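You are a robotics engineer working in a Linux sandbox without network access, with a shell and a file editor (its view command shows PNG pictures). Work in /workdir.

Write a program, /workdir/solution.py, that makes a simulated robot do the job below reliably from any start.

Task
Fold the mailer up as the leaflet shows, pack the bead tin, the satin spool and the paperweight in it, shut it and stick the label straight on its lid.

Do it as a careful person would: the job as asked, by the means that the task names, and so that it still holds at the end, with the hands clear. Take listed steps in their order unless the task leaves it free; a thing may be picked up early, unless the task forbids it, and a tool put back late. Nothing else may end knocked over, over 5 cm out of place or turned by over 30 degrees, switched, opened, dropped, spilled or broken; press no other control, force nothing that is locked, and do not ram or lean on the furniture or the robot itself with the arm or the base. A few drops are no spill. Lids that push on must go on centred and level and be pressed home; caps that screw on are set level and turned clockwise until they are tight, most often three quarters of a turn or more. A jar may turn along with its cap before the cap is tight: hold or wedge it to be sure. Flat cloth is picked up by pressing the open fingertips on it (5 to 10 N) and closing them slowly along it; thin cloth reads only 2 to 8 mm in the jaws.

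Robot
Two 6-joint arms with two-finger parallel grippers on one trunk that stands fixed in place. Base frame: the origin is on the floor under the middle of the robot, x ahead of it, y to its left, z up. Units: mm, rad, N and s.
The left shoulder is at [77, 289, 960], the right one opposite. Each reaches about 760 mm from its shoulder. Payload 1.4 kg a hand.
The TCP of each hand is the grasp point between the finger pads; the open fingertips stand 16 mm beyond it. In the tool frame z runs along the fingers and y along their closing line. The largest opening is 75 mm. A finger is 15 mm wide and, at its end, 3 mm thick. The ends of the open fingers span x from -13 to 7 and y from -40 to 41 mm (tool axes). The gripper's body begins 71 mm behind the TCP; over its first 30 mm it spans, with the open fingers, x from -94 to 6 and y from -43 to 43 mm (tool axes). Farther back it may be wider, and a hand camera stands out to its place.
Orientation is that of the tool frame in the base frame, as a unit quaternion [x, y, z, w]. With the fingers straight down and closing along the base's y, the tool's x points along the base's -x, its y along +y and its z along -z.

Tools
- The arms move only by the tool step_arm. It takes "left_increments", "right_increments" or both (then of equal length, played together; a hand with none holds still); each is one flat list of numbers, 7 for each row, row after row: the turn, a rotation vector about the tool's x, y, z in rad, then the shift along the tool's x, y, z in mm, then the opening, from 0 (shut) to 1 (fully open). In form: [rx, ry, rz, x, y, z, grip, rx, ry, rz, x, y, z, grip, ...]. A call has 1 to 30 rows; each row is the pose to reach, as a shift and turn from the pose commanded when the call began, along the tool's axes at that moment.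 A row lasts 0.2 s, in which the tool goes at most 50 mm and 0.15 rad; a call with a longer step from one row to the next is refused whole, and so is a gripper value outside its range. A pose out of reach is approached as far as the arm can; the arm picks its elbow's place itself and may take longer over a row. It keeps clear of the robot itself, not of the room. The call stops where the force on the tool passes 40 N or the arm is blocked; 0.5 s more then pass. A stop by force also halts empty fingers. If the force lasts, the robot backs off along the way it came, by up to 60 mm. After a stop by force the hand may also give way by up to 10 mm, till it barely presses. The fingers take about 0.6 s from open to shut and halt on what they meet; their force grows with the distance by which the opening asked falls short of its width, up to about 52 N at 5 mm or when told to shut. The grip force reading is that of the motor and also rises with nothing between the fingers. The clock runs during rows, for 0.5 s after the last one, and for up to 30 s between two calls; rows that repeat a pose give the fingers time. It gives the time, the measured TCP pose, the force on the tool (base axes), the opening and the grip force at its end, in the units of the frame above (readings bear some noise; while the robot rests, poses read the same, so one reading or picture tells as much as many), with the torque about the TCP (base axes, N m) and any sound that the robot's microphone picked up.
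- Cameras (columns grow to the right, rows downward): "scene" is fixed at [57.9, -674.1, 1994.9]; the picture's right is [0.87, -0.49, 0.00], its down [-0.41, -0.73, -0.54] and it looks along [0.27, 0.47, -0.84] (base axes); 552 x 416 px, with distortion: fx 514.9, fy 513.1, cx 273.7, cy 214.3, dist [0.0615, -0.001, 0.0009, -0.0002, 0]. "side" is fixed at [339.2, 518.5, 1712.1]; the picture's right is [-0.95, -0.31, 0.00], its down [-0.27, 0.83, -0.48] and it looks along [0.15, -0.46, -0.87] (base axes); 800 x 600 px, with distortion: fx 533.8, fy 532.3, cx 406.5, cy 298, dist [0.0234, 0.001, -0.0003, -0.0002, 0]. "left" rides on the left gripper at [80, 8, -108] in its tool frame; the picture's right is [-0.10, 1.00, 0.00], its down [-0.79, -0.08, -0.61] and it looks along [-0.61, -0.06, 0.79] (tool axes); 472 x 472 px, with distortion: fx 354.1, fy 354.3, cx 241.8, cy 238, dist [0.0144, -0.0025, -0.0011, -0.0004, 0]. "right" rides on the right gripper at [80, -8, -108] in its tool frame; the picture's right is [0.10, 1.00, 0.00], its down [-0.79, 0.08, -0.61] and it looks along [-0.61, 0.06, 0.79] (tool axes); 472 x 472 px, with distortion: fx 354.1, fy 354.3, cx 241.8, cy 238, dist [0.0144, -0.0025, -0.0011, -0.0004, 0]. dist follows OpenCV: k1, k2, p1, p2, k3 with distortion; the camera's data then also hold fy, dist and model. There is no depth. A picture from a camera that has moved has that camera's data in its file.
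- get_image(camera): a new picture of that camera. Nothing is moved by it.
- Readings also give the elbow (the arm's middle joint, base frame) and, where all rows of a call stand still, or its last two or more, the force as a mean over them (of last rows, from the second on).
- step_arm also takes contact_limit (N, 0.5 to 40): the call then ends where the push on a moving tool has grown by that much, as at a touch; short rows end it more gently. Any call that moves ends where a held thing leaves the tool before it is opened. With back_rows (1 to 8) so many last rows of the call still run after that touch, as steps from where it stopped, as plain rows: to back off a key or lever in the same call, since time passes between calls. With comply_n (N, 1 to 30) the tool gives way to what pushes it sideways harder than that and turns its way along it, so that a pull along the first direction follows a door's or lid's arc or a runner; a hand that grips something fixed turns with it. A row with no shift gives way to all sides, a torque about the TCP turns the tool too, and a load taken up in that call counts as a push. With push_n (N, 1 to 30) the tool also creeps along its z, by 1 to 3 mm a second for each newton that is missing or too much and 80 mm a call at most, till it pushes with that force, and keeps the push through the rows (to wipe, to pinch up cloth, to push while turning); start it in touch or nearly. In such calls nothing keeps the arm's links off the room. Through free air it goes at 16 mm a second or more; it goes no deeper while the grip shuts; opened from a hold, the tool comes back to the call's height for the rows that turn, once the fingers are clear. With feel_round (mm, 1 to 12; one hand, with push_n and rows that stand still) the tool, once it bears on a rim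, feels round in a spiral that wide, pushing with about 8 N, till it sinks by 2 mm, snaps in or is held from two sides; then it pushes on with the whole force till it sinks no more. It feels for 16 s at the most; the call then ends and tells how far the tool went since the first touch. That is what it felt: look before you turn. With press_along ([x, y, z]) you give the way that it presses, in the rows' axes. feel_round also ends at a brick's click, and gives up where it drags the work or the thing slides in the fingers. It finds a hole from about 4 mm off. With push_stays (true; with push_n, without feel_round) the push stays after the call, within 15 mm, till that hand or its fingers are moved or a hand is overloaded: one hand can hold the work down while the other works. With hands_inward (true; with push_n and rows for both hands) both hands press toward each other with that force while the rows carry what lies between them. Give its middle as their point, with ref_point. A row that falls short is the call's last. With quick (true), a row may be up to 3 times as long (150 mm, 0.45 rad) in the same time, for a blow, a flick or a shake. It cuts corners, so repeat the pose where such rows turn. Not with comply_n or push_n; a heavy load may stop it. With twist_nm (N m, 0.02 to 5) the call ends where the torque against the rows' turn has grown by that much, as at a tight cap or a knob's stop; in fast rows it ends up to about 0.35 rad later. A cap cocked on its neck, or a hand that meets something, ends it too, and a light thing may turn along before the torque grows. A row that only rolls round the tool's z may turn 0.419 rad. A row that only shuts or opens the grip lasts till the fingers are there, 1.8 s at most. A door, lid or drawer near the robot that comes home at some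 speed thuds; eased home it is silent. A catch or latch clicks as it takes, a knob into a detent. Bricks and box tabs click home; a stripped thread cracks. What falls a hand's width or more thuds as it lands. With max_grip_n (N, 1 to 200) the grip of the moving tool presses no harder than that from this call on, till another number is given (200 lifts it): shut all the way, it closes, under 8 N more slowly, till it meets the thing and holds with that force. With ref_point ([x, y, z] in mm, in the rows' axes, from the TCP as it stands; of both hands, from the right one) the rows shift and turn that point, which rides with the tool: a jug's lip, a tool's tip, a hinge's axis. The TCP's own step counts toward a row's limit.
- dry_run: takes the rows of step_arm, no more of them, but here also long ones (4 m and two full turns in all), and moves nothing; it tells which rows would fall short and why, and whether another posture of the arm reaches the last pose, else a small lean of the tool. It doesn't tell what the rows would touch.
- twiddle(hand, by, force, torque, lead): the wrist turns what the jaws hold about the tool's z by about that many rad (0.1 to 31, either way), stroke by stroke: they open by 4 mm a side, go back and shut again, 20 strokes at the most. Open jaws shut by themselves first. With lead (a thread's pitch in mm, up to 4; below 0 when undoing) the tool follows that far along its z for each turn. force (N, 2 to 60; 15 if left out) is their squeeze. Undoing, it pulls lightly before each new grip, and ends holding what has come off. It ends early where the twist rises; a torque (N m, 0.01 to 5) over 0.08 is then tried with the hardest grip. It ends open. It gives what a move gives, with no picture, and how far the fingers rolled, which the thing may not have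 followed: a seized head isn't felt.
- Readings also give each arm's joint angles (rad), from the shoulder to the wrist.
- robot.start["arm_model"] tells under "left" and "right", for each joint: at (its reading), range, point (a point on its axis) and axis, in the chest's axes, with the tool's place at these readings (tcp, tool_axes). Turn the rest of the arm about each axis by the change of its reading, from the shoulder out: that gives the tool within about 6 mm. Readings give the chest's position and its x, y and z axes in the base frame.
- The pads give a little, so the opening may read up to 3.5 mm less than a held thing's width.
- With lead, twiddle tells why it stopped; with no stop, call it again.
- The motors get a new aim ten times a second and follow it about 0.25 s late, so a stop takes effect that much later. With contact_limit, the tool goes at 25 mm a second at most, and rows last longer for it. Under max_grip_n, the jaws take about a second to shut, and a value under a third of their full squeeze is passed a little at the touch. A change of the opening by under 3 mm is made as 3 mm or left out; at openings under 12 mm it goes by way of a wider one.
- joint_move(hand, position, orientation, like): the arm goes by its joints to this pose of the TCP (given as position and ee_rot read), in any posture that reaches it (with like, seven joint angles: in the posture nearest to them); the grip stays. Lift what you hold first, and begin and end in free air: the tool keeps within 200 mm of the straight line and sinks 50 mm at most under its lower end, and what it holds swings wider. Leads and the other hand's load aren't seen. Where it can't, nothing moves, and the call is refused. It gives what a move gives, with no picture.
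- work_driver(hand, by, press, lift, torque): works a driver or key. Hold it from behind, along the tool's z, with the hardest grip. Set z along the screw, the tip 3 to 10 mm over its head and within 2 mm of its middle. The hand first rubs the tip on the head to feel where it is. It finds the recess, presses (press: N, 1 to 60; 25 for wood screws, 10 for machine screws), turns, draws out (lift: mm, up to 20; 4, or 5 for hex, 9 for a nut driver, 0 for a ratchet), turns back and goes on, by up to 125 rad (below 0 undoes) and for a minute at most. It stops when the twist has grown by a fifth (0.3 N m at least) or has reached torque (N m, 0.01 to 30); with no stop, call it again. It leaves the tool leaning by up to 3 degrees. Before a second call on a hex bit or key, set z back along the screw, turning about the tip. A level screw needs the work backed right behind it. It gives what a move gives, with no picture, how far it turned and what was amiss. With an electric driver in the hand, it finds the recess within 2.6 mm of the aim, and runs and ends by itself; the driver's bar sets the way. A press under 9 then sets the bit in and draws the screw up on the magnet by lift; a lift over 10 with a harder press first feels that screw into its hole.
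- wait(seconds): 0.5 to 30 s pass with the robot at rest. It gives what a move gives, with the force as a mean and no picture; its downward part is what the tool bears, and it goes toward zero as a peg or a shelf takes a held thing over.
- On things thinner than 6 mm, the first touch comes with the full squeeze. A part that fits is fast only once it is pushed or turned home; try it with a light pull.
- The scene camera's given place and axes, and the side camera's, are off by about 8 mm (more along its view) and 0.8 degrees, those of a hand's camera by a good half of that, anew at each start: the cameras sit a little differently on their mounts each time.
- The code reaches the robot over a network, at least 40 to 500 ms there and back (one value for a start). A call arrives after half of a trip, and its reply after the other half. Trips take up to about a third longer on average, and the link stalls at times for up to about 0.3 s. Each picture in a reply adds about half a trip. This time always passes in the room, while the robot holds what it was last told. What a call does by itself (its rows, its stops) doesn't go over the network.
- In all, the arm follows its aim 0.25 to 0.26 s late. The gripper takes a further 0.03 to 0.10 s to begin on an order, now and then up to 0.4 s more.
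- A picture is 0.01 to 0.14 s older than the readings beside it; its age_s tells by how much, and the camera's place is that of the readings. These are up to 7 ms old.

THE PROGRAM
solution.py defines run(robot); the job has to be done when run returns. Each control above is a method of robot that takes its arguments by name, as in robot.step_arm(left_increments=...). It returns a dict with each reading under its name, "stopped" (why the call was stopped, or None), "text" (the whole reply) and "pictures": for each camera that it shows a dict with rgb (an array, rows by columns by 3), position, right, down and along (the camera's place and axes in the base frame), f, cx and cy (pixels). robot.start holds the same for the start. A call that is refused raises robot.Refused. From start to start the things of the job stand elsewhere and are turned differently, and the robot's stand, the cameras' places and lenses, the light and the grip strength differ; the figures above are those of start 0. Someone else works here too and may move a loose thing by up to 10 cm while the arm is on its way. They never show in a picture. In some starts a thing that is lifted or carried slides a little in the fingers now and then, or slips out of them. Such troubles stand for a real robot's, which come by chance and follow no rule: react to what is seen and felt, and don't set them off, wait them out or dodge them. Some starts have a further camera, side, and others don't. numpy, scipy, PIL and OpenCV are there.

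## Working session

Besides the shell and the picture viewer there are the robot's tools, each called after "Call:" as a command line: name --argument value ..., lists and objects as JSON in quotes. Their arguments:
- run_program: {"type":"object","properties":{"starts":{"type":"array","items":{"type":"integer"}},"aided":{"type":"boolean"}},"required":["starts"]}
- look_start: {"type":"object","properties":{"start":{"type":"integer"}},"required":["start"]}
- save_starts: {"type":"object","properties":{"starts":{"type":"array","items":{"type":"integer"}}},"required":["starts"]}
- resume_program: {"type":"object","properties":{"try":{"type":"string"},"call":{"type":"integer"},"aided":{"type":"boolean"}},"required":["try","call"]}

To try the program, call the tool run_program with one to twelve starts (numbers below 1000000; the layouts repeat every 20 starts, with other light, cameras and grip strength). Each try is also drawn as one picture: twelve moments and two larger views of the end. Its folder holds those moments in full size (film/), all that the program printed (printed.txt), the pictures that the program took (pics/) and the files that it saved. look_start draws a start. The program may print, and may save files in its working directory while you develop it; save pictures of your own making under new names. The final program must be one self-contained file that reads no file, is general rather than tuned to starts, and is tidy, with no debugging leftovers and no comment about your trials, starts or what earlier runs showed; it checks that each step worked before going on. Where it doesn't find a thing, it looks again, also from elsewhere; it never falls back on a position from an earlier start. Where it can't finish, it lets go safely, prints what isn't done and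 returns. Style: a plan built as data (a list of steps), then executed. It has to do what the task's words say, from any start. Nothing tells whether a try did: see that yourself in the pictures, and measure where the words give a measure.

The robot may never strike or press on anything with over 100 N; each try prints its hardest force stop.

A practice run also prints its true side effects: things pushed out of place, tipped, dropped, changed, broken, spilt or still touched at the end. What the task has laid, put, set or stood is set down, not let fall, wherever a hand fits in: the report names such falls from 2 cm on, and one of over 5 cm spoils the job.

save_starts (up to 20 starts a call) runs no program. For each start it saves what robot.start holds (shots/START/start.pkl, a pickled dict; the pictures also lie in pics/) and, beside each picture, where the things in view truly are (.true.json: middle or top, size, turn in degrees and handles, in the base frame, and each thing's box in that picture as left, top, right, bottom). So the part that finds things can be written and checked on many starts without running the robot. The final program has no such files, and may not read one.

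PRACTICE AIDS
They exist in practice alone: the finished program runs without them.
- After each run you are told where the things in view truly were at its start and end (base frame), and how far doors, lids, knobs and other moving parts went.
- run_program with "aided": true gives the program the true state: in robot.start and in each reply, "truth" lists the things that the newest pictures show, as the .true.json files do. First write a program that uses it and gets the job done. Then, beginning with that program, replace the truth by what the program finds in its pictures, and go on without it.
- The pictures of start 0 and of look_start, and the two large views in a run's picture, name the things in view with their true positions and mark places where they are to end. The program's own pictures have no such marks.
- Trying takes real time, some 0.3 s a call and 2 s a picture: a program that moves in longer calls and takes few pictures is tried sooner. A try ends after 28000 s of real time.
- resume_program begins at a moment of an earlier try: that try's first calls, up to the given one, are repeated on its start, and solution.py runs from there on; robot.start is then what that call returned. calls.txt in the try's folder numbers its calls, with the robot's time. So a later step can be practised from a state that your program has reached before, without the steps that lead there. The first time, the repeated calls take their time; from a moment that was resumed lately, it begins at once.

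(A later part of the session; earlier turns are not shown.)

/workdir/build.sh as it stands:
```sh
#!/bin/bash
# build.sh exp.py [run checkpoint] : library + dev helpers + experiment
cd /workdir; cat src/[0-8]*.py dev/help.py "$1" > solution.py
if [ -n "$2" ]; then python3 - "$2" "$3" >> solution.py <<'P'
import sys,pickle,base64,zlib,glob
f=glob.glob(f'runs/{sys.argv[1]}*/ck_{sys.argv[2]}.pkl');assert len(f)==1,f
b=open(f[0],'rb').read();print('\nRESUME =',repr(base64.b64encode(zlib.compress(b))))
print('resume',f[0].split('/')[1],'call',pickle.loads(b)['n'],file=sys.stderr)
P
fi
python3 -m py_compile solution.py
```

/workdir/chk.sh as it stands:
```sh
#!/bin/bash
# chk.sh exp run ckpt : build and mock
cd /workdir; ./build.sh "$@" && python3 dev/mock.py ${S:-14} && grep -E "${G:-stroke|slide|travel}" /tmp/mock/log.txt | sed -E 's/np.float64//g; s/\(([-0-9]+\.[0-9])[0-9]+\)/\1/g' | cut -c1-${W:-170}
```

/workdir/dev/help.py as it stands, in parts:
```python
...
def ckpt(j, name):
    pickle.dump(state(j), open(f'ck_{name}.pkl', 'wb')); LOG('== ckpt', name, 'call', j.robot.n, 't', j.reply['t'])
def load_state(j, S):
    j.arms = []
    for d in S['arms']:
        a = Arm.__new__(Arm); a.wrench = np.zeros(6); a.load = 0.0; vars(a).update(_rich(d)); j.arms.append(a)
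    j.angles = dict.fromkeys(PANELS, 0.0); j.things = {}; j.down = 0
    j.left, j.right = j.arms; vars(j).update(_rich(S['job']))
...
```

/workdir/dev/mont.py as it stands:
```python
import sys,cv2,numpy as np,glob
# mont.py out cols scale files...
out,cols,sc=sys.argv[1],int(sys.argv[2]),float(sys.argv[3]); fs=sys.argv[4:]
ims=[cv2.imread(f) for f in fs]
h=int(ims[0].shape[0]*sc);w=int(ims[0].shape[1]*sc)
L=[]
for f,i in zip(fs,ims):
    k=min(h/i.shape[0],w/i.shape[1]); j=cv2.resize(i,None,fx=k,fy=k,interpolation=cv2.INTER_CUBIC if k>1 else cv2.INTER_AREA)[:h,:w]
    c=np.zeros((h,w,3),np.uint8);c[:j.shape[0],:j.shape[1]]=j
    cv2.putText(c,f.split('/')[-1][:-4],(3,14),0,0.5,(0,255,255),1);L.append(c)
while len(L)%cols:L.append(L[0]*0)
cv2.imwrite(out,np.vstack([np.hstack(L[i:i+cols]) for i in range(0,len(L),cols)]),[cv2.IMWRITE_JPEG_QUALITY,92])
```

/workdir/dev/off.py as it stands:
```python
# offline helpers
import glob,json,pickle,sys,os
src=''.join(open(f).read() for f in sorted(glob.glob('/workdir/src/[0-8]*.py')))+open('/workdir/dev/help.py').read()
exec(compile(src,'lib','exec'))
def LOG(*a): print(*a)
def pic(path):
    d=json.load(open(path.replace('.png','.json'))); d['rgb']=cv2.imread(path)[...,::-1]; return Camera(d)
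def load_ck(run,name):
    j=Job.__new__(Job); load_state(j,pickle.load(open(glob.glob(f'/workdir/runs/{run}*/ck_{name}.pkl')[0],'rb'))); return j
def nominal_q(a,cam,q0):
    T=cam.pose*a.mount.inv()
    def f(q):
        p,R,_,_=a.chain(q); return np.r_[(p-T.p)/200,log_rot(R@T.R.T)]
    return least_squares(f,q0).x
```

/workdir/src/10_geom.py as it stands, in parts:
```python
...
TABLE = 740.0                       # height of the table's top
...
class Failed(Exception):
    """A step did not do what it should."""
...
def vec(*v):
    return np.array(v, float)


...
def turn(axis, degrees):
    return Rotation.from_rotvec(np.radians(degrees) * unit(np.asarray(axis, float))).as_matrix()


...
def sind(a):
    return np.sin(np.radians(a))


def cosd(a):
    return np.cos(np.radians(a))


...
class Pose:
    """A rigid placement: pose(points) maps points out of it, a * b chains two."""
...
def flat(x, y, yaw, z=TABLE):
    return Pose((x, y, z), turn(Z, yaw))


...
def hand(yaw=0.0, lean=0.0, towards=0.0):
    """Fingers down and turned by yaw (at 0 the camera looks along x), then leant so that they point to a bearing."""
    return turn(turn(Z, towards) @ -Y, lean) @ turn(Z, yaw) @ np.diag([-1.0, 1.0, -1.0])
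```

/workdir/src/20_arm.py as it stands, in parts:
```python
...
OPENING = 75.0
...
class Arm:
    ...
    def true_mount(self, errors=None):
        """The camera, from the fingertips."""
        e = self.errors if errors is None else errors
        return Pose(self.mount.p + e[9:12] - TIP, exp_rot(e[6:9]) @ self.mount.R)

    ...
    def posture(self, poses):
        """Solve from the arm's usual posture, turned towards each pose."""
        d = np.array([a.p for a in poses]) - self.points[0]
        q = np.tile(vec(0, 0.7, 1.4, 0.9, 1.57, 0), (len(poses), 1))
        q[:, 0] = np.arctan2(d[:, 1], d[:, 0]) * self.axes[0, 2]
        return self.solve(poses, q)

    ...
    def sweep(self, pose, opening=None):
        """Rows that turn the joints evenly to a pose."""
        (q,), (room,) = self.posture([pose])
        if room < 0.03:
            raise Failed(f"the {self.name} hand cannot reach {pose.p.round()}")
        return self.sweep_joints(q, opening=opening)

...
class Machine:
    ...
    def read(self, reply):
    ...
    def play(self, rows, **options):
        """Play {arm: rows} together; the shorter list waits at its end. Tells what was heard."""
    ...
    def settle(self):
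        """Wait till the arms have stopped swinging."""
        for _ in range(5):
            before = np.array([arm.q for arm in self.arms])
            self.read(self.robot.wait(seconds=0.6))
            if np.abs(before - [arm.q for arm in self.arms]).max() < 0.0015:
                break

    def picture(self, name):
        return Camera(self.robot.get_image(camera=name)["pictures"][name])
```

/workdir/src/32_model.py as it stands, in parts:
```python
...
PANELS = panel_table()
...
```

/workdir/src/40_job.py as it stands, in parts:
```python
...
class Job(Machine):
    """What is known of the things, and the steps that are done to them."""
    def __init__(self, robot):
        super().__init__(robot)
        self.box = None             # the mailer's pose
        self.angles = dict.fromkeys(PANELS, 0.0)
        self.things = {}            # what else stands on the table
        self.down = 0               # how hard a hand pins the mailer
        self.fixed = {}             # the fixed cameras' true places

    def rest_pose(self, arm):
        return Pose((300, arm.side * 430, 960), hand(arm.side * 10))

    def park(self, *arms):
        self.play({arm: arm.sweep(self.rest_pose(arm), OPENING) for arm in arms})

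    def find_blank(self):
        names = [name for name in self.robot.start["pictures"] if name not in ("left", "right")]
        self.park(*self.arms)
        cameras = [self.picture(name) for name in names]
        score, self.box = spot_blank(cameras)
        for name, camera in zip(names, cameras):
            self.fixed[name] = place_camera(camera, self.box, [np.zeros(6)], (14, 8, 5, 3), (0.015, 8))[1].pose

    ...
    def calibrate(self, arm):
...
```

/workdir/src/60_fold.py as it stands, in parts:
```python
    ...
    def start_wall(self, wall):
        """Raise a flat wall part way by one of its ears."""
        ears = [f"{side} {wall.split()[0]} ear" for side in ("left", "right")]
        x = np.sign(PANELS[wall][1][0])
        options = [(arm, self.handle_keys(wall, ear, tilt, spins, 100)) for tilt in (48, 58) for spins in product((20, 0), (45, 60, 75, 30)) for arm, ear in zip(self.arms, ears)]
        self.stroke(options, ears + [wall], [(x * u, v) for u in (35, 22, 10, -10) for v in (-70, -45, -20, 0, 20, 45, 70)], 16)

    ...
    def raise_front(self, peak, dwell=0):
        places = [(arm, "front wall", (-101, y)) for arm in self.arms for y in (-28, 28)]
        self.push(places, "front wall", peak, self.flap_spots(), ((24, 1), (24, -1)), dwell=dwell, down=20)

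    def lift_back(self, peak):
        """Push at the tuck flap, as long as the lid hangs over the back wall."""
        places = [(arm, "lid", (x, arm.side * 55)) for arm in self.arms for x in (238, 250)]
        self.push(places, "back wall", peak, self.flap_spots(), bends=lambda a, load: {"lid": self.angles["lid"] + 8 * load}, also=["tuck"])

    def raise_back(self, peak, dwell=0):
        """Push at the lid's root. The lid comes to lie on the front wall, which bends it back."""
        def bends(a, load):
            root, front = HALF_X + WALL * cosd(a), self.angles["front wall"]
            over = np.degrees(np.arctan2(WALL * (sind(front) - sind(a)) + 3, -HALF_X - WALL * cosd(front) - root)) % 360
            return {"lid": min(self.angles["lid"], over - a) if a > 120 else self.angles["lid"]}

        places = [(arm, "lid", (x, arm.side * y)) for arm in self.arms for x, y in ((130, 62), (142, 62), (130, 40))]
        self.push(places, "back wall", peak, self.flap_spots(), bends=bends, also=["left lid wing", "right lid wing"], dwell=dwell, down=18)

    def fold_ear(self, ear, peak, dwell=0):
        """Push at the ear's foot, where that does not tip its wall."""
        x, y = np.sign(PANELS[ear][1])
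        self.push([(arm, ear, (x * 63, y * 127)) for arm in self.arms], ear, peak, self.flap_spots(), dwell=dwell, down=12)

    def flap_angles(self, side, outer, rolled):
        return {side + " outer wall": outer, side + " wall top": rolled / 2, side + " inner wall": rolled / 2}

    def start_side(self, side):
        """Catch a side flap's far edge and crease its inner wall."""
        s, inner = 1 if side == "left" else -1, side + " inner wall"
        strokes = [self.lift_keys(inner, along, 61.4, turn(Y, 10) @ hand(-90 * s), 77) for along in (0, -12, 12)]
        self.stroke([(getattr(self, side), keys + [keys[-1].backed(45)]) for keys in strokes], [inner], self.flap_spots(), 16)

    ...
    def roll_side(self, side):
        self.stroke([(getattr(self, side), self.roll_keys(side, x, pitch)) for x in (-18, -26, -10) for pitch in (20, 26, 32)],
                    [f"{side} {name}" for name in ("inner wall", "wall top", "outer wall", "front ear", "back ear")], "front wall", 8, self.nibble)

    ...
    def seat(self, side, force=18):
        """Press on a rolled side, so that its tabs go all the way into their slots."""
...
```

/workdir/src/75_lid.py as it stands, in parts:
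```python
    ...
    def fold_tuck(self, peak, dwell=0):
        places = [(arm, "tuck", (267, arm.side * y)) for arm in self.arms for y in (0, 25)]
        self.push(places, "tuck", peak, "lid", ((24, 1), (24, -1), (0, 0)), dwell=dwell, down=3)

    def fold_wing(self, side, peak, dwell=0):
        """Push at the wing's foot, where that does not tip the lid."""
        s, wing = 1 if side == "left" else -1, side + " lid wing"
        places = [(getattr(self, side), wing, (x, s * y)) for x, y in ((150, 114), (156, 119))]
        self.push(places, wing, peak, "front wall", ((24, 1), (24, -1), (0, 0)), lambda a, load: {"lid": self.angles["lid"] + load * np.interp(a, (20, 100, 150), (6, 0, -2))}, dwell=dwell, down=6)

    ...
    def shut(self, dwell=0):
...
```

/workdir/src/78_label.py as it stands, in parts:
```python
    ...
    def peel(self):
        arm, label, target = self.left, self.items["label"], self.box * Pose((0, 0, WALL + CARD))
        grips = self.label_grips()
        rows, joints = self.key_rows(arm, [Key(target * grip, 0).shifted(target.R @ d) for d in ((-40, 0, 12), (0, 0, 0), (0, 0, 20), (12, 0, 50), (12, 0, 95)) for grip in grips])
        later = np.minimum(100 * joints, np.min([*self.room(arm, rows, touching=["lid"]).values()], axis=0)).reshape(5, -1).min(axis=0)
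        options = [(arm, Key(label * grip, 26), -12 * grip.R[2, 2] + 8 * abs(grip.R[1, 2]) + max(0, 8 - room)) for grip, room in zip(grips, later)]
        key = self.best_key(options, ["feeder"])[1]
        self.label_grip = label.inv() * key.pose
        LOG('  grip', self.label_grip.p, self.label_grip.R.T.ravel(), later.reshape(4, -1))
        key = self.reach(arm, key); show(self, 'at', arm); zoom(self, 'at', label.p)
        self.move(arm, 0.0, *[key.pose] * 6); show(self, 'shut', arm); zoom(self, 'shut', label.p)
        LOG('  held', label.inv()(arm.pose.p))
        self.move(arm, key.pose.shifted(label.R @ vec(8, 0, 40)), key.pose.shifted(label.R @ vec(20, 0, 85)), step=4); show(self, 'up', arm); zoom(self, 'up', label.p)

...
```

View /workdir/v/m.jpg

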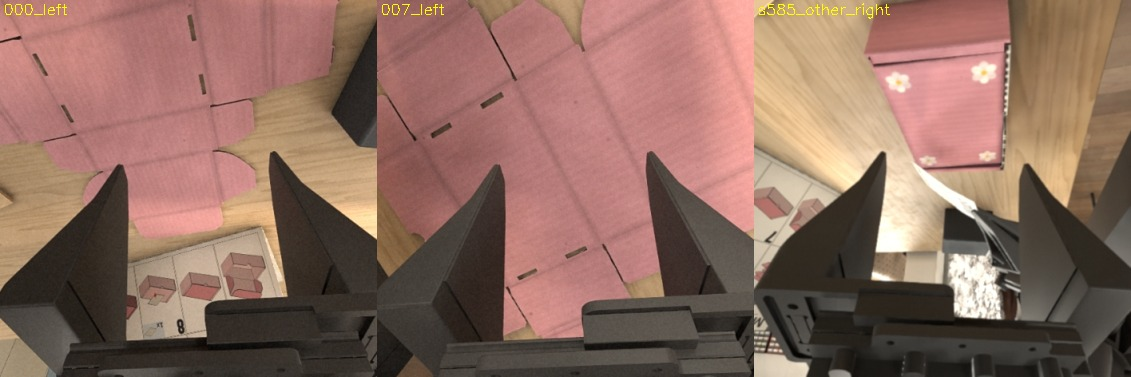

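```bash
cd /workdir && cat > dev/feas.py <<'E'
# feasibility maps: python3 dev/feas.py step...
exec(open('/workdir/dev/off.py').read())
import time
j=load_ck('025_start14','cal'); j.things={}
got=[]
def LOG(*a):
    if a[0]=='  push': got.append(-a[4])
    if a[0]=='  stroke' and len(a)>2: got.append(a[2][0]-16)
    elif a[0]=='  stroke': got.append(min(16,max(r[0] for r in a[1]))-16); raise Failed()
    if a[0]=='  best_key': got.append(a[1]-18); raise Failed()
Job.perform=lambda *a,**k:None
def A(**k): return {n.replace('_',' '):v for n,v in k.items()}
walls=A(front_wall=90,back_wall=89,lid=-3)
ears={f'{s} {e} ear':87 for s in ('left','right') for e in ('front','back')}
def side(s,o,t,i): return {s+' outer wall':o,s+' wall top':t,s+' inner wall':i}
both={**walls,**ears,**side('left',90,90,90),**side('right',90,90,90)}
STEPS=dict(
 sb=({},lambda:j.start_wall('back wall')),
 sf=(A(back_wall=40),lambda:j.start_wall('front wall')),
 rf=(A(back_wall=40,front_wall=40),lambda:j.raise_front(170)),
 lb=(A(back_wall=40,front_wall=90),lambda:j.lift_back(122)),
 rb=(A(back_wall=62,front_wall=90),lambda:j.raise_back(170)),
 lbe=(walls,lambda:j.fold_ear('left back ear',150)),
 rbe=({**walls,'left back ear':87},lambda:j.fold_ear('right back ear',150)),
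 lfe=({**walls,'left back ear':87,'right back ear':87},lambda:j.fold_ear('left front ear',150)),
 rfe=({**walls,**ears,'right front ear':0},lambda:j.fold_ear('right front ear',150)),
 sr=({**walls,**ears},lambda:j.start_side('right')),
 rr=({**walls,**ears,**side('right',2,12,18)},lambda:j.roll_side('right')),
 str=({**walls,**ears,**side('right',90,90,90)},lambda:j.seat('right')),
 sl=({**walls,**ears,**side('right',90,90,90)},lambda:j.start_side('left')),
 rl=({**walls,**ears,**side('right',90,90,90),**side('left',2,12,18)},lambda:j.roll_side('left')),
 tk=(both,lambda:j.fold_tuck(130)),
 wl=({**both,'tuck':69},lambda:j.fold_wing('left',171)),
 wr=({**both,'tuck':69,'left lid wing':92},lambda:j.fold_wing('right',171)),
 sh=({**both,'tuck':69,'left lid wing':92,'right lid wing':92},lambda:j.shut()),
)
XS=eval(os.environ.get('XS','(340,370,400)'));YS=eval(os.environ.get('YS','(-40,90,210)'));WS=eval(os.environ.get('WS','(-25,0,25)'))
for name in sys.argv[1:]:
    ang,f=STEPS[name]; t=time.time(); out=[]
    for y in YS:
        row=[]
        for x in XS:
            c=[]
            for w in WS:
                j.box=flat(x,y,w); j.angles={**dict.fromkeys(PANELS,0.0),**ang}; got.clear()
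                try: f()
                except Failed: pass
                c.append('%3d'%min(99,-got[0]) if got else '  ?')
            row.append(''.join(c))
        out.append(f'   y={y:4d} '+' |'.join(row))
    print(name,'x',XS,'yaw',WS,'%.1fs each'%((time.time()-t)/len(XS)/len(YS)/len(WS))); print('\n'.join(out),flush=True)
E
export OMP_NUM_THREADS=1 OPENBLAS_NUM_THREADS=1; nohup python3 dev/feas.py sb sf rf lb rb lbe rbe lfe rfe sr rr str sl rl > /tmp/feas1.txt 2>&1 &
cat > /tmp/p.py <<'E'
import re
s=open('/workdir/src/40_job.py').read()
s=s.replace('''        return Pose((300, arm.side * 430, 960), hand(arm.side * 10))
''','''        return Pose((300, self.middle + arm.side * 350, 960), hand(arm.side * 10))

    def look_pose(self, arm):
        """Where a hand's camera sees the whole mailer from its own side, from as far off as its reach allows."""
        poses, costs, target = [], [], vec(385, self.middle, TABLE + 50)
        for bearing, rise, distance, roll in product(range(110, 146, 5), range(38, 51, 3), range(380, 501, 15), (-10, 0, 10)):
            ray = -turn(Z, arm.side * bearing) @ vec(cosd(rise), 0, sind(rise))
            R = turn(ray, roll) @ hand(arm.side * bearing + 180, 64 - rise, arm.side * bearing + 180)
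            poses.append(Pose(target - distance * ray - R @ arm.true_mount().p, R))
            costs.append(((bearing - 120) / 10) ** 2 + ((rise - 46) / 4) ** 2 + (roll / 12) ** 2 - distance / 20)
        return poses[np.argmin(np.where(arm.posture(poses)[1] > 0.1, costs, np.inf))]
''')
s=s.replace('''        self.fixed = {} ''','''        self.middle = 60.0          # the middle of the free strip of table that the mailer lies in
        self.fixed = {} ''')
s=s.replace('''        for name, camera in zip(names, cameras):''','''        self.middle = self.box.p[1]
        for name, camera in zip(names, cameras):''')
open('/workdir/src/40_job.py','w').write(s)
E
python3 /tmp/p.py; sed -i 's/j.angles = dict.fromkeys(PANELS, 0.0); j.things = {}; j.down = 0/j.angles = dict.fromkeys(PANELS, 0.0); j.things = {}; j.down = 0; j.middle = 80/' dev/help.py
cat > dev/e5.py <<'E'
import time
def experiment(j):
    t0=time.time()
    j.find_blank()
    for a in j.arms: j.calibrate(a)
    ckpt(j,'cal')
    j.play({a:a.sweep(j.look_pose(a),OPENING) for a in j.arms}); j.settle()
    for n in ('left','right',*j.fixed): j.picture(n)
    ckpt(j,'look'); j.park(*j.arms)
    LOG('real',t0,time.time())
E
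./chk.sh dev/e5.py; tail -3 /tmp/mock/log.txt
```

```text
mock t 11 ok
== ckpt cal call 3 t 2.9000000000000004
== ckpt look call 9 t 7.4
real 1798352042.809382 1798352043.4914901
```

Call:
run_program --starts '[9,15,1,3,13,17,7,16]' --aided true

```text
start 9: the program ran to its end; ended at 121 s after 70 calls; force stops 0; side effects: none; picture: runs/081_start9/film.png
truly, at the start (base frame, mm): mailer middle [413.0, 211.0, 741.0], turned -97.0 degrees; bead tin middle [463.0, -108.0, 758.0], turned -90.0 degrees; mailer inside top [417.0, 210.0, 743.0], turned -97.0 degrees; satin spool middle [375.0, -98.0, 758.0], turned -90.0 degrees; paperweight middle [551.0, -104.0, 758.0], turned -84.0 degrees; label middle [430.0, 530.0, 815.0], turned -120.0 degrees; mailer front wall middle [328.0, 222.0, 741.0], turned to 0.0 degrees (shut 90.0, open 0.0); mailer left front ear middle [343.0, 329.0, 741.0], turned to -0.0 degrees (shut 90.0, open 0.0); mailer left outer wall middle [428.0, 330.0, 741.0], turned to -0.0 degrees (shut 90.0, open 0.0); mailer right front ear middle [315.0, 114.0, 741.0], turned to -0.0 degrees (shut 90.0, open 0.0); mailer left wall top middle [433.0, 364.0, 741.0], turned to 0.0 degrees (shut 90.0, open 0.0); mailer left inner wall middle [437.0, 398.0, 741.0], turned to 0.0 degrees (shut 90.0, open 0.0); mailer right outer wall middle [397.0, 92.0, 741.0], turned to -0.0 degrees (shut 90.0, open 0.0); mailer back wall middle [498.0, 200.0, 741.0], turned to -0.0 degrees (shut 90.0, open 0.0); mailer left back ear middle [510.0, 308.0, 741.0], turned to 0.0 degrees (shut 90.0, open 0.0); mailer right wall top middle [393.0, 57.0, 741.0], turned to 0.0 degrees (shut 90.0, open 0.0)
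truly, at the end (base frame, mm): mailer middle [413.0, 211.0, 741.0], turned -97.0 degrees; bead tin middle [463.0, -108.0, 758.0], turned -90.0 degrees; mailer inside top [417.0, 210.0, 743.0], turned -97.0 degrees; satin spool middle [375.0, -98.0, 758.0], turned -90.0 degrees; paperweight middle [551.0, -104.0, 758.0], turned -84.0 degrees; label middle [430.0, 530.0, 815.0], turned -120.0 degrees; label feeder middle [463.0, 510.0, 777.0], turned -120.0 degrees; order picking board middle [463.0, -103.0, 744.0], turned -90.0 degrees; mailer right inner wall middle [389.0, 23.0, 741.0], turned to 0.0 degrees (shut 90.0, open 0.0); mailer left inner wall middle [437.0, 398.0, 741.0], turned to 0.0 degrees (shut 90.0, open 0.0); mailer right wall top middle [393.0, 57.0, 741.0], turned to 0.0 degrees (shut 90.0, open 0.0); mailer left wall top middle [433.0, 364.0, 741.0], turned to 0.0 degrees (shut 90.0, open 0.0); mailer left front ear middle [343.0, 329.0, 741.0], turned to -0.0 degrees (shut 90.0, open 0.0); mailer right outer wall middle [397.0, 92.0, 741.0], turned to -0.0 degrees (shut 90.0, open 0.0); mailer right front ear middle [315.0, 114.0, 741.0], turned to -0.0 degrees (shut 90.0, open 0.0); mailer left outer wall middle [428.0, 330.0, 741.0], turned to -0.0 degrees (shut 90.0, open 0.0)
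truly, parts that move: mailer front wall turns from 90 (shut) to 0 (open) degrees: 0 at the start, 0 to 0 on the way, 0 at the end; mailer left front ear turns from 90 (shut) to 0 (open) degrees: -0 at the start, -0 to -0 on the way, -0 at the end; mailer left outer wall turns from 90 (shut) to 0 (open) degrees: -0 at the start, -0 to -0 on the way, -0 at the end; mailer right front ear turns from 90 (shut) to 0 (open) degrees: -0 at the start, -0 to -0 on the way, -0 at the end; mailer left wall top turns from 90 (shut) to 0 (open) degrees: 0 at the start, 0 to 0 on the way, 0 at the end; mailer left inner wall turns from 90 (shut) to 0 (open) degrees: 0 at the start, 0 to 0 on the way, 0 at the end; mailer right outer wall turns from 90 (shut) to 0 (open) degrees: -0 at the start, -0 to -0 on the way, -0 at the end; mailer back wall turns from 90 (shut) to 0 (open) degrees: -0 at the start, -0 to -0 on the way, -0 at the end

start 15: the program ran to its end; ended at 121 s after 72 calls; force stops 0; side effects: none; picture: runs/081_start15/film.png
truly, at the start (base frame, mm): mailer middle [443.0, -50.0, 741.0], turned -108.0 degrees; bead tin middle [427.0, -348.0, 758.0], turned -90.0 degrees; mailer inside top [446.0, -51.0, 743.0], turned -108.0 degrees; satin spool middle [339.0, -340.0, 758.0], turned -90.0 degrees; paperweight middle [515.0, -343.0, 758.0], turned -84.0 degrees; label middle [435.0, 321.0, 815.0], turned -85.0 degrees; mailer front wall middle [362.0, -23.0, 741.0], turned to 0.0 degrees (shut 90.0, open 0.0); mailer left front ear middle [397.0, 80.0, 741.0], turned to -0.0 degrees (shut 90.0, open 0.0); mailer right front ear middle [329.0, -127.0, 741.0], turned to -0.0 degrees (shut 90.0, open 0.0); mailer left outer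 wall middle [480.0, 64.0, 741.0], turned to -0.0 degrees (shut 90.0, open 0.0); mailer left wall top middle [491.0, 97.0, 741.0], turned to 0.0 degrees (shut 90.0, open 0.0); mailer right outer wall middle [405.0, -164.0, 741.0], turned to -0.0 degrees (shut 90.0, open 0.0); mailer left inner wall middle [502.0, 130.0, 741.0], turned to 0.0 degrees (shut 90.0, open 0.0); mailer right wall top middle [394.0, -197.0, 741.0], turned to 0.0 degrees (shut 90.0, open 0.0); order picking board middle [427.0, -343.0, 744.0], turned -90.0 degrees; mailer back wall middle [524.0, -76.0, 741.0], turned to -0.0 degrees (shut 90.0, open 0.0)
truly, at the end (base frame, mm): mailer middle [443.0, -50.0, 741.0], turned -108.0 degrees; bead tin middle [427.0, -348.0, 758.0], turned -90.0 degrees; mailer inside top [446.0, -51.0, 743.0], turned -108.0 degrees; satin spool middle [339.0, -340.0, 758.0], turned -90.0 degrees; paperweight middle [515.0, -343.0, 758.0], turned -84.0 degrees; label middle [435.0, 321.0, 815.0], turned -85.0 degrees; label feeder middle [473.0, 325.0, 777.0], turned -85.0 degrees; order picking board middle [427.0, -343.0, 744.0], turned -90.0 degrees; mailer right inner wall middle [384.0, -229.0, 741.0], turned to 0.0 degrees (shut 90.0, open 0.0); mailer right wall top middle [394.0, -197.0, 741.0], turned to 0.0 degrees (shut 90.0, open 0.0); mailer left front ear middle [397.0, 80.0, 741.0], turned to -0.0 degrees (shut 90.0, open 0.0); mailer right outer wall middle [405.0, -164.0, 741.0], turned to -0.0 degrees (shut 90.0, open 0.0); mailer left inner wall middle [502.0, 130.0, 741.0], turned to 0.0 degrees (shut 90.0, open 0.0); mailer right front ear middle [329.0, -127.0, 741.0], turned to -0.0 degrees (shut 90.0, open 0.0); mailer left wall top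 middle [491.0, 97.0, 741.0], turned to 0.0 degrees (shut 90.0, open 0.0); mailer right back ear middle [489.0, -179.0, 741.0], turned to 0.0 degrees (shut 90.0, open 0.0)
truly, parts that move: mailer front wall turns from 90 (shut) to 0 (open) degrees: 0 at the start, 0 to 0 on the way, 0 at the end; mailer left front ear turns from 90 (shut) to 0 (open) degrees: -0 at the start, -0 to -0 on the way, -0 at the end; mailer right front ear turns from 90 (shut) to 0 (open) degrees: -0 at the start, -0 to -0 on the way, -0 at the end; mailer left outer wall turns from 90 (shut) to 0 (open) degrees: -0 at the start, -0 to -0 on the way, -0 at the end; mailer left wall top turns from 90 (shut) to 0 (open) degrees: 0 at the start, 0 to 0 on the way, 0 at the end; mailer right outer wall turns from 90 (shut) to 0 (open) degrees: -0 at the start, -0 to -0 on the way, -0 at the end; mailer left inner wall turns from 90 (shut) to 0 (open) degrees: 0 at the start, 0 to 0 on the way, 0 at the end; mailer right wall top turns from 90 (shut) to 0 (open) degrees: 0 at the start, 0 to 0 on the way, 0 at the end

start 1: the program ran to its end; ended at 144 s after 71 calls; force stops 0; side effects: none; picture: runs/081_start1/film.png
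truly, at the start (base frame, mm): mailer middle [327.0, 89.0, 741.0], turned -99.0 degrees; bead tin middle [379.0, -203.0, 758.0], turned -76.0 degrees; mailer inside top [331.0, 89.0, 743.0], turned -99.0 degrees; satin spool middle [291.0, -215.0, 758.0], turned -76.0 degrees; paperweight middle [463.0, -178.0, 758.0], turned -70.0 degrees; label middle [277.0, 418.0, 815.0], turned -96.0 degrees; mailer right inner wall middle [298.0, -98.0, 741.0], turned to 0.0 degrees (shut 90.0, open 0.0); mailer right wall top middle [304.0, -64.0, 741.0], turned to 0.0 degrees (shut 90.0, open 0.0); mailer front wall middle [242.0, 102.0, 741.0], turned to 0.0 degrees (shut 90.0, open 0.0); mailer left outer wall middle [345.0, 208.0, 741.0], turned to -0.0 degrees (shut 90.0, open 0.0); mailer left front ear middle [260.0, 210.0, 741.0], turned to -0.0 degrees (shut 90.0, open 0.0); mailer right outer wall middle [309.0, -29.0, 741.0], turned to -0.0 degrees (shut 90.0, open 0.0); order picking board middle [378.0, -198.0, 744.0], turned -76.0 degrees; mailer back wall middle [411.0, 77.0, 741.0], turned to -0.0 degrees (shut 90.0, open 0.0); mailer left wall top middle [350.0, 243.0, 741.0], turned to 0.0 degrees (shut 90.0, open 0.0); mailer right back ear middle [394.0, -31.0, 741.0], turned to 0.0 degrees (shut 90.0, open 0.0)
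truly, at the end (base frame, mm): mailer middle [327.0, 89.0, 741.0], turned -99.0 degrees; bead tin middle [379.0, -203.0, 758.0], turned -76.0 degrees; mailer inside top [331.0, 89.0, 743.0], turned -99.0 degrees; satin spool middle [291.0, -215.0, 758.0], turned -76.0 degrees; paperweight middle [463.0, -178.0, 758.0], turned -70.0 degrees; label middle [277.0, 418.0, 815.0], turned -96.0 degrees; label feeder middle [314.0, 414.0, 777.0], turned -96.0 degrees; order picking board middle [378.0, -198.0, 744.0], turned -76.0 degrees; mailer right inner wall middle [298.0, -98.0, 741.0], turned to 0.0 degrees (shut 90.0, open 0.0); mailer left inner wall middle [355.0, 276.0, 741.0], turned to 0.0 degrees (shut 90.0, open 0.0); mailer right wall top middle [304.0, -64.0, 741.0], turned to 0.0 degrees (shut 90.0, open 0.0); mailer left wall top middle [350.0, 243.0, 741.0], turned to 0.0 degrees (shut 90.0, open 0.0); mailer right outer wall middle [309.0, -29.0, 741.0], turned to -0.0 degrees (shut 90.0, open 0.0); mailer left front ear middle [260.0, 210.0, 741.0], turned to -0.0 degrees (shut 90.0, open 0.0); mailer left outer wall middle [345.0, 208.0, 741.0], turned to -0.0 degrees (shut 90.0, open 0.0); mailer right back ear middle [394.0, -31.0, 741.0], turned to 0.0 degrees (shut 90.0, open 0.0)
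truly, parts that move: mailer right inner wall turns from 90 (shut) to 0 (open) degrees: 0 at the start, 0 to 0 on the way, 0 at the end; mailer right wall top turns from 90 (shut) to 0 (open) degrees: 0 at the start, 0 to 0 on the way, 0 at the end; mailer front wall turns from 90 (shut) to 0 (open) degrees: 0 at the start, 0 to 0 on the way, 0 at the end; mailer left outer wall turns from 90 (shut) to 0 (open) degrees: -0 at the start, -0 to -0 on the way, -0 at the end; mailer left front ear turns from 90 (shut) to 0 (open) degrees: -0 at the start, -0 to -0 on the way, -0 at the end; mailer right outer wall turns from 90 (shut) to 0 (open) degrees: -0 at the start, -0 to -0 on the way, -0 at the end; mailer back wall turns from 90 (shut) to 0 (open) degrees: -0 at the start, -0 to -0 on the way, -0 at the end; mailer left wall top turns from 90 (shut) to 0 (open) degrees: 0 at the start, 0 to 0 on the way, 0 at the end

start 3: the program ran to its end; ended at 109 s after 71 calls; force stops 0; side effects: none; picture: runs/081_start3/film.png
truly, at the start (base frame, mm): mailer middle [370.0, 125.0, 741.0], turned -89.0 degrees; bead tin middle [383.0, -231.0, 758.0], turned -75.0 degrees; mailer inside top [374.0, 125.0, 743.0], turned -89.0 degrees; satin spool middle [295.0, -245.0, 758.0], turned -75.0 degrees; paperweight middle [466.0, -203.0, 758.0], turned -69.0 degrees; label middle [397.0, 457.0, 815.0], turned -113.0 degrees; mailer front wall middle [285.0, 124.0, 741.0], turned to 0.0 degrees (shut 90.0, open 0.0); mailer left front ear middle [284.0, 233.0, 741.0], turned to -0.0 degrees (shut 90.0, open 0.0); mailer left outer wall middle [368.0, 245.0, 741.0], turned to -0.0 degrees (shut 90.0, open 0.0); mailer left wall top middle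 [368.0, 280.0, 741.0], turned to 0.0 degrees (shut 90.0, open 0.0); mailer right front ear middle [288.0, 15.0, 741.0], turned to -0.0 degrees (shut 90.0, open 0.0); mailer left inner wall middle [367.0, 314.0, 741.0], turned to 0.0 degrees (shut 90.0, open 0.0); mailer back wall middle [456.0, 127.0, 741.0], turned to -0.0 degrees (shut 90.0, open 0.0); mailer right outer wall middle [372.0, 5.0, 741.0], turned to -0.0 degrees (shut 90.0, open 0.0); mailer left back ear middle [453.0, 235.0, 741.0], turned to 0.0 degrees (shut 90.0, open 0.0); mailer right wall top middle [373.0, -30.0, 741.0], turned to 0.0 degrees (shut 90.0, open 0.0)
truly, at the end (base frame, mm): mailer middle [370.0, 125.0, 741.0], turned -89.0 degrees; bead tin middle [383.0, -231.0, 758.0], turned -75.0 degrees; mailer inside top [374.0, 125.0, 743.0], turned -89.0 degrees; satin spool middle [295.0, -245.0, 758.0], turned -75.0 degrees; paperweight middle [466.0, -203.0, 758.0], turned -69.0 degrees; label middle [397.0, 457.0, 815.0], turned -113.0 degrees; label feeder middle [432.0, 442.0, 777.0], turned -113.0 degrees; order picking board middle [381.0, -226.0, 744.0], turned -75.0 degrees; mailer left inner wall middle [367.0, 314.0, 741.0], turned to 0.0 degrees (shut 90.0, open 0.0); mailer right inner wall middle [373.0, -64.0, 741.0], turned to 0.0 degrees (shut 90.0, open 0.0); mailer left wall top middle [368.0, 280.0, 741.0], turned to 0.0 degrees (shut 90.0, open 0.0); mailer right wall top middle [373.0, -30.0, 741.0], turned to 0.0 degrees (shut 90.0, open 0.0); mailer right front ear middle [288.0, 15.0, 741.0], turned to -0.0 degrees (shut 90.0, open 0.0); mailer left outer wall middle [368.0, 245.0, 741.0], turned to -0.0 degrees (shut 90.0, open 0.0); mailer right outer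 wall middle [372.0, 5.0, 741.0], turned to -0.0 degrees (shut 90.0, open 0.0); mailer left front ear middle [284.0, 233.0, 741.0], turned to -0.0 degrees (shut 90.0, open 0.0)
truly, parts that move: mailer front wall turns from 90 (shut) to 0 (open) degrees: 0 at the start, 0 to 0 on the way, 0 at the end; mailer left front ear turns from 90 (shut) to 0 (open) degrees: -0 at the start, -0 to -0 on the way, -0 at the end; mailer left outer wall turns from 90 (shut) to 0 (open) degrees: -0 at the start, -0 to -0 on the way, -0 at the end; mailer left wall top turns from 90 (shut) to 0 (open) degrees: 0 at the start, 0 to 0 on the way, 0 at the end; mailer right front ear turns from 90 (shut) to 0 (open) degrees: -0 at the start, -0 to -0 on the way, -0 at the end; mailer left inner wall turns from 90 (shut) to 0 (open) degrees: 0 at the start, 0 to 0 on the way, 0 at the end; mailer back wall turns from 90 (shut) to 0 (open) degrees: -0 at the start, -0 to -0 on the way, -0 at the end; mailer right outer wall turns from 90 (shut) to 0 (open) degrees: -0 at the start, -0 to -0 on the way, -0 at the end

start 13: the program ran to its end; ended at 124 s after 70 calls; force stops 0; side effects: none; picture: runs/081_start13/film.png
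truly, at the start (base frame, mm): mailer middle [462.0, 134.0, 741.0], turned -88.0 degrees; bead tin middle [476.0, -182.0, 758.0], turned -72.0 degrees; mailer inside top [466.0, 134.0, 743.0], turned -88.0 degrees; satin spool middle [390.0, -201.0, 758.0], turned -72.0 degrees; paperweight middle [558.0, -150.0, 758.0], turned -66.0 degrees; label middle [464.0, 478.0, 815.0], turned -119.0 degrees; mailer left front ear middle [375.0, 240.0, 741.0], turned to -0.0 degrees (shut 90.0, open 0.0); mailer front wall middle [377.0, 131.0, 741.0], turned to 0.0 degrees (shut 90.0, open 0.0); mailer left outer wall middle [459.0, 254.0, 741.0], turned to -0.0 degrees (shut 90.0, open 0.0); mailer left wall top middle [458.0, 288.0, 741.0], turned to 0.0 degrees (shut 90.0, open 0.0); mailer left inner wall middle [457.0, 323.0, 741.0], turned to 0.0 degrees (shut 90.0, open 0.0); mailer right front ear middle [381.0, 23.0, 741.0], turned to -0.0 degrees (shut 90.0, open 0.0); mailer left back ear middle [543.0, 245.0, 741.0], turned to 0.0 degrees (shut 90.0, open 0.0); mailer back wall middle [548.0, 136.0, 741.0], turned to -0.0 degrees (shut 90.0, open 0.0); mailer right outer wall middle [466.0, 14.0, 741.0], turned to -0.0 degrees (shut 90.0, open 0.0); label feeder middle [497.0, 460.0, 777.0], turned -119.0 degrees
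truly, at the end (base frame, mm): mailer middle [462.0, 134.0, 741.0], turned -88.0 degrees; bead tin middle [476.0, -182.0, 758.0], turned -72.0 degrees; mailer inside top [466.0, 134.0, 743.0], turned -88.0 degrees; satin spool middle [390.0, -201.0, 758.0], turned -72.0 degrees; paperweight middle [558.0, -150.0, 758.0], turned -66.0 degrees; label middle [464.0, 478.0, 815.0], turned -119.0 degrees; label feeder middle [497.0, 460.0, 777.0], turned -119.0 degrees; order picking board middle [475.0, -177.0, 744.0], turned -72.0 degrees; mailer left inner wall middle [457.0, 323.0, 741.0], turned to 0.0 degrees (shut 90.0, open 0.0); mailer right inner wall middle [467.0, -55.0, 741.0], turned to 0.0 degrees (shut 90.0, open 0.0); mailer right front ear middle [381.0, 23.0, 741.0], turned to -0.0 degrees (shut 90.0, open 0.0); mailer left wall top middle [458.0, 288.0, 741.0], turned to 0.0 degrees (shut 90.0, open 0.0); mailer left front ear middle [375.0, 240.0, 741.0], turned to -0.0 degrees (shut 90.0, open 0.0); mailer right wall top middle [467.0, -21.0, 741.0], turned to 0.0 degrees (shut 90.0, open 0.0); mailer left outer wall middle [459.0, 254.0, 741.0], turned to -0.0 degrees (shut 90.0, open 0.0); mailer right outer wall middle [466.0, 14.0, 741.0], turned to -0.0 degrees (shut 90.0, open 0.0)
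truly, parts that move: mailer left front ear turns from 90 (shut) to 0 (open) degrees: -0 at the start, -0 to -0 on the way, -0 at the end; mailer front wall turns from 90 (shut) to 0 (open) degrees: 0 at the start, 0 to 0 on the way, 0 at the end; mailer left outer wall turns from 90 (shut) to 0 (open) degrees: -0 at the start, -0 to -0 on the way, -0 at the end; mailer left wall top turns from 90 (shut) to 0 (open) degrees: 0 at the start, 0 to 0 on the way, 0 at the end; mailer left inner wall turns from 90 (shut) to 0 (open) degrees: 0 at the start, 0 to 0 on the way, 0 at the end; mailer right front ear turns from 90 (shut) to 0 (open) degrees: -0 at the start, -0 to -0 on the way, -0 at the end; mailer left back ear turns from 90 (shut) to 0 (open) degrees: 0 at the start, 0 to 0 on the way, 0 at the end; mailer back wall turns from 90 (shut) to 0 (open) degrees: -0 at the start, -0 to -0 on the way, -0 at the end

start 17: the program ran to its end; ended at 131 s after 75 calls; force stops 0; side effects: none; picture: runs/081_start17/film.png
truly, at the start (base frame, mm): mailer middle [321.0, 126.0, 741.0], turned -75.0 degrees; bead tin middle [302.0, -227.0, 758.0], turned -106.0 degrees; mailer inside top [325.0, 127.0, 743.0], turned -75.0 degrees; satin spool middle [220.0, -194.0, 758.0], turned -106.0 degrees; paperweight middle [388.0, -246.0, 758.0], turned -100.0 degrees; label middle [349.0, 403.0, 815.0], turned -56.0 degrees; mailer front wall middle [239.0, 104.0, 741.0], turned to 0.0 degrees (shut 90.0, open 0.0); mailer back wall middle [404.0, 147.0, 741.0], turned to -0.0 degrees (shut 90.0, open 0.0); mailer left outer wall middle [291.0, 242.0, 741.0], turned to -0.0 degrees (shut 90.0, open 0.0); mailer left front ear middle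 [212.0, 209.0, 741.0], turned to -0.0 degrees (shut 90.0, open 0.0); mailer left back ear middle [375.0, 252.0, 741.0], turned to 0.0 degrees (shut 90.0, open 0.0); mailer right outer wall middle [352.0, 9.0, 741.0], turned to -0.0 degrees (shut 90.0, open 0.0); mailer left wall top middle [282.0, 275.0, 741.0], turned to 0.0 degrees (shut 90.0, open 0.0); mailer right front ear middle [267.0, -1.0, 741.0], turned to -0.0 degrees (shut 90.0, open 0.0); mailer right back ear middle [430.0, 42.0, 741.0], turned to 0.0 degrees (shut 90.0, open 0.0); mailer right wall top middle [360.0, -24.0, 741.0], turned to 0.0 degrees (shut 90.0, open 0.0)
truly, at the end (base frame, mm): mailer middle [321.0, 126.0, 741.0], turned -75.0 degrees; bead tin middle [302.0, -227.0, 758.0], turned -106.0 degrees; mailer inside top [325.0, 127.0, 743.0], turned -75.0 degrees; satin spool middle [220.0, -194.0, 758.0], turned -106.0 degrees; paperweight middle [388.0, -246.0, 758.0], turned -100.0 degrees; label middle [349.0, 403.0, 815.0], turned -56.0 degrees; label feeder middle [381.0, 424.0, 777.0], turned -56.0 degrees; order picking board middle [304.0, -222.0, 744.0], turned -106.0 degrees; mailer right inner wall middle [369.0, -57.0, 741.0], turned to 0.0 degrees (shut 90.0, open 0.0); mailer left inner wall middle [274.0, 308.0, 741.0], turned to 0.0 degrees (shut 90.0, open 0.0); mailer right wall top middle [360.0, -24.0, 741.0], turned to 0.0 degrees (shut 90.0, open 0.0); mailer left wall top middle [282.0, 275.0, 741.0], turned to 0.0 degrees (shut 90.0, open 0.0); mailer right front ear middle [267.0, -1.0, 741.0], turned to -0.0 degrees (shut 90.0, open 0.0); mailer left back ear middle [375.0, 252.0, 741.0], turned to 0.0 degrees (shut 90.0, open 0.0); mailer right outer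 wall middle [352.0, 9.0, 741.0], turned to -0.0 degrees (shut 90.0, open 0.0); mailer left outer wall middle [291.0, 242.0, 741.0], turned to -0.0 degrees (shut 90.0, open 0.0)
truly, parts that move: mailer front wall turns from 90 (shut) to 0 (open) degrees: 0 at the start, 0 to 0 on the way, 0 at the end; mailer back wall turns from 90 (shut) to 0 (open) degrees: -0 at the start, -0 to -0 on the way, -0 at the end; mailer left outer wall turns from 90 (shut) to 0 (open) degrees: -0 at the start, -0 to -0 on the way, -0 at the end; mailer left front ear turns from 90 (shut) to 0 (open) degrees: -0 at the start, -0 to -0 on the way, -0 at the end; mailer left back ear turns from 90 (shut) to 0 (open) degrees: 0 at the start, 0 to 0 on the way, 0 at the end; mailer right outer wall turns from 90 (shut) to 0 (open) degrees: -0 at the start, -0 to -0 on the way, -0 at the end; mailer left wall top turns from 90 (shut) to 0 (open) degrees: 0 at the start, 0 to 0 on the way, 0 at the end; mailer right front ear turns from 90 (shut) to 0 (open) degrees: -0 at the start, -0 to -0 on the way, -0 at the end

start 7: the program ran to its end; ended at 148 s after 73 calls; force stops 0; side effects: none; picture: runs/081_start7/film.png
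truly, at the start (base frame, mm): mailer middle [324.0, 187.0, 741.0], turned -78.0 degrees; bead tin middle [297.0, -205.0, 758.0], turned -94.0 degrees; mailer inside top [328.0, 188.0, 743.0], turned -78.0 degrees; satin spool middle [209.0, -190.0, 758.0], turned -94.0 degrees; paperweight middle [385.0, -205.0, 758.0], turned -88.0 degrees; label middle [332.0, 489.0, 815.0], turned -88.0 degrees; mailer right inner wall middle [363.0, 2.0, 741.0], turned to 0.0 degrees (shut 90.0, open 0.0); order picking board middle [297.0, -200.0, 744.0], turned -94.0 degrees; mailer right wall top middle [356.0, 36.0, 741.0], turned to 0.0 degrees (shut 90.0, open 0.0); mailer front wall middle [241.0, 170.0, 741.0], turned to 0.0 degrees (shut 90.0, open 0.0); mailer right outer wall middle [349.0, 70.0, 741.0], turned to -0.0 degrees (shut 90.0, open 0.0); mailer right front ear middle [264.0, 64.0, 741.0], turned to -0.0 degrees (shut 90.0, open 0.0); mailer left front ear middle [219.0, 276.0, 741.0], turned to -0.0 degrees (shut 90.0, open 0.0); mailer left outer wall middle [299.0, 305.0, 741.0], turned to -0.0 degrees (shut 90.0, open 0.0); mailer back wall middle [408.0, 205.0, 741.0], turned to -0.0 degrees (shut 90.0, open 0.0); mailer right back ear middle [429.0, 98.0, 741.0], turned to 0.0 degrees (shut 90.0, open 0.0)
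truly, at the end (base frame, mm): mailer middle [324.0, 187.0, 741.0], turned -78.0 degrees; bead tin middle [297.0, -205.0, 758.0], turned -94.0 degrees; mailer inside top [328.0, 188.0, 743.0], turned -78.0 degrees; satin spool middle [209.0, -190.0, 758.0], turned -94.0 degrees; paperweight middle [385.0, -205.0, 758.0], turned -88.0 degrees; label middle [332.0, 489.0, 815.0], turned -88.0 degrees; label feeder middle [370.0, 490.0, 777.0], turned -88.0 degrees; order picking board middle [297.0, -200.0, 744.0], turned -94.0 degrees; mailer left inner wall middle [285.0, 372.0, 741.0], turned to 0.0 degrees (shut 90.0, open 0.0); mailer right inner wall middle [363.0, 2.0, 741.0], turned to 0.0 degrees (shut 90.0, open 0.0); mailer left wall top middle [292.0, 339.0, 741.0], turned to 0.0 degrees (shut 90.0, open 0.0); mailer right wall top middle [356.0, 36.0, 741.0], turned to 0.0 degrees (shut 90.0, open 0.0); mailer right front ear middle [264.0, 64.0, 741.0], turned to -0.0 degrees (shut 90.0, open 0.0); mailer left outer wall middle [299.0, 305.0, 741.0], turned to -0.0 degrees (shut 90.0, open 0.0); mailer right outer wall middle [349.0, 70.0, 741.0], turned to -0.0 degrees (shut 90.0, open 0.0); mailer left back ear middle [384.0, 311.0, 741.0], turned to 0.0 degrees (shut 90.0, open 0.0)
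truly, parts that move: mailer right inner wall turns from 90 (shut) to 0 (open) degrees: 0 at the start, 0 to 0 on the way, 0 at the end; mailer right wall top turns from 90 (shut) to 0 (open) degrees: 0 at the start, 0 to 0 on the way, 0 at the end; mailer front wall turns from 90 (shut) to 0 (open) degrees: 0 at the start, 0 to 0 on the way, 0 at the end; mailer right outer wall turns from 90 (shut) to 0 (open) degrees: -0 at the start, -0 to -0 on the way, -0 at the end; mailer right front ear turns from 90 (shut) to 0 (open) degrees: -0 at the start, -0 to -0 on the way, -0 at the end; mailer left front ear turns from 90 (shut) to 0 (open) degrees: -0 at the start, -0 to -0 on the way, -0 at the end; mailer left outer wall turns from 90 (shut) to 0 (open) degrees: -0 at the start, -0 to -0 on the way, -0 at the end; mailer back wall turns from 90 (shut) to 0 (open) degrees: -0 at the start, -0 to -0 on the way, -0 at the end

start 16: the program ran to its end; ended at 120 s after 69 calls; force stops 0; side effects: none; picture: runs/081_start16/film.png
truly, at the start (base frame, mm): mailer middle [310.0, 34.0, 741.0], turned -64.0 degrees; bead tin middle [328.0, -307.0, 758.0], turned -86.0 degrees; mailer inside top [313.0, 36.0, 743.0], turned -64.0 degrees; satin spool middle [240.0, -304.0, 758.0], turned -86.0 degrees; paperweight middle [416.0, -296.0, 758.0], turned -80.0 degrees; label middle [353.0, 316.0, 815.0], turned -67.0 degrees; mailer front wall middle [233.0, -3.0, 741.0], turned to 0.0 degrees (shut 90.0, open 0.0); mailer left outer wall middle [258.0, 142.0, 741.0], turned to -0.0 degrees (shut 90.0, open 0.0); mailer left front ear middle [187.0, 96.0, 741.0], turned to -0.0 degrees (shut 90.0, open 0.0); mailer back wall middle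 [387.0, 71.0, 741.0], turned to -0.0 degrees (shut 90.0, open 0.0); mailer left wall top middle [243.0, 174.0, 741.0], turned to 0.0 degrees (shut 90.0, open 0.0); mailer left back ear middle [339.0, 168.0, 741.0], turned to 0.0 degrees (shut 90.0, open 0.0); order picking board middle [328.0, -302.0, 744.0], turned -86.0 degrees; mailer right front ear middle [281.0, -100.0, 741.0], turned to -0.0 degrees (shut 90.0, open 0.0); mailer left inner wall middle [228.0, 205.0, 741.0], turned to 0.0 degrees (shut 90.0, open 0.0); mailer right outer wall middle [361.0, -74.0, 741.0], turned to -0.0 degrees (shut 90.0, open 0.0)
truly, at the end (base frame, mm): mailer middle [310.0, 34.0, 741.0], turned -64.0 degrees; bead tin middle [328.0, -307.0, 758.0], turned -86.0 degrees; mailer inside top [313.0, 36.0, 743.0], turned -64.0 degrees; satin spool middle [240.0, -304.0, 758.0], turned -86.0 degrees; paperweight middle [416.0, -296.0, 758.0], turned -80.0 degrees; label middle [353.0, 316.0, 815.0], turned -67.0 degrees; label feeder middle [388.0, 331.0, 777.0], turned -67.0 degrees; order picking board middle [328.0, -302.0, 744.0], turned -86.0 degrees; mailer left inner wall middle [228.0, 205.0, 741.0], turned to 0.0 degrees (shut 90.0, open 0.0); mailer right inner wall middle [391.0, -137.0, 741.0], turned to 0.0 degrees (shut 90.0, open 0.0); mailer right front ear middle [281.0, -100.0, 741.0], turned to -0.0 degrees (shut 90.0, open 0.0); mailer left wall top middle [243.0, 174.0, 741.0], turned to 0.0 degrees (shut 90.0, open 0.0); mailer left back ear middle [339.0, 168.0, 741.0], turned to 0.0 degrees (shut 90.0, open 0.0); mailer left lid wing middle [420.0, 198.0, 741.0], turned to 0.0 degrees (shut 90.0, open 0.0); mailer right wall top middle [377.0, -106.0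, 741.0], turned to 0.0 degrees (shut 90.0, open 0.0); mailer left outer wall middle [258.0, 142.0, 741.0], turned to -0.0 degrees (shut 90.0, open 0.0)
truly, parts that move: mailer front wall turns from 90 (shut) to 0 (open) degrees: 0 at the start, 0 to 0 on the way, 0 at the end; mailer left outer wall turns from 90 (shut) to 0 (open) degrees: -0 at the start, -0 to -0 on the way, -0 at the end; mailer left front ear turns from 90 (shut) to 0 (open) degrees: -0 at the start, -0 to -0 on the way, -0 at the end; mailer back wall turns from 90 (shut) to 0 (open) degrees: -0 at the start, -0 to -0 on the way, -0 at the end; mailer left wall top turns from 90 (shut) to 0 (open) degrees: 0 at the start, 0 to 0 on the way, 0 at the end; mailer left back ear turns from 90 (shut) to 0 (open) degrees: 0 at the start, 0 to 0 on the way, 0 at the end; mailer right front ear turns from 90 (shut) to 0 (open) degrees: -0 at the start, -0 to -0 on the way, -0 at the end; mailer left inner wall turns from 90 (shut) to 0 (open) degrees: 0 at the start, 0 to 0 on the way, 0 at the end
```

```bash
cd /workdir; for d in runs/081_*; do echo $d $(grep real $d/log.txt | awk '{printf "%d %d", $2-1798352042, $3-1798352042}') $(grep -E '^(left|right)' $d/log.txt | cut -d'[' -f1); done; cat /tmp/feas1.txt; python3 dev/mont.py v/m.jpg 4 0.8 $(for s in 9 15 17 13; do ls runs/081_start$s/pics/*left.png | tail -1;  ls runs/081_start$s/pics/*right.png | tail -1; done)
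```

```text
runs/081_start1 51 163 left 9 0.53 right 9 0.73
runs/081_start13 91 184 left 9 0.46 right 9 0.38
runs/081_start15 92 187 left 9 0.57 right 8 0.44
runs/081_start16 50 149 left 9 0.42 right 9 0.47
runs/081_start17 49 152 left 9 0.42 right 9 0.57
runs/081_start3 50 143 left 9 0.43 right 9 0.44
runs/081_start7 90 192 left 6 0.52 right 9 0.4
runs/081_start9 93 183 left 9 0.42 right 9 0.63
sb x (340, 370, 400) yaw (-25, 0, 25) 5.2s each
   y= -40  34 99 31 | 34 99 31 | 31 99 31
   y=  90  28 99 34 | 28 99 34 | 28 99 34
   y= 210  28 99 99 | 28 99 99 | 28 99 99
```

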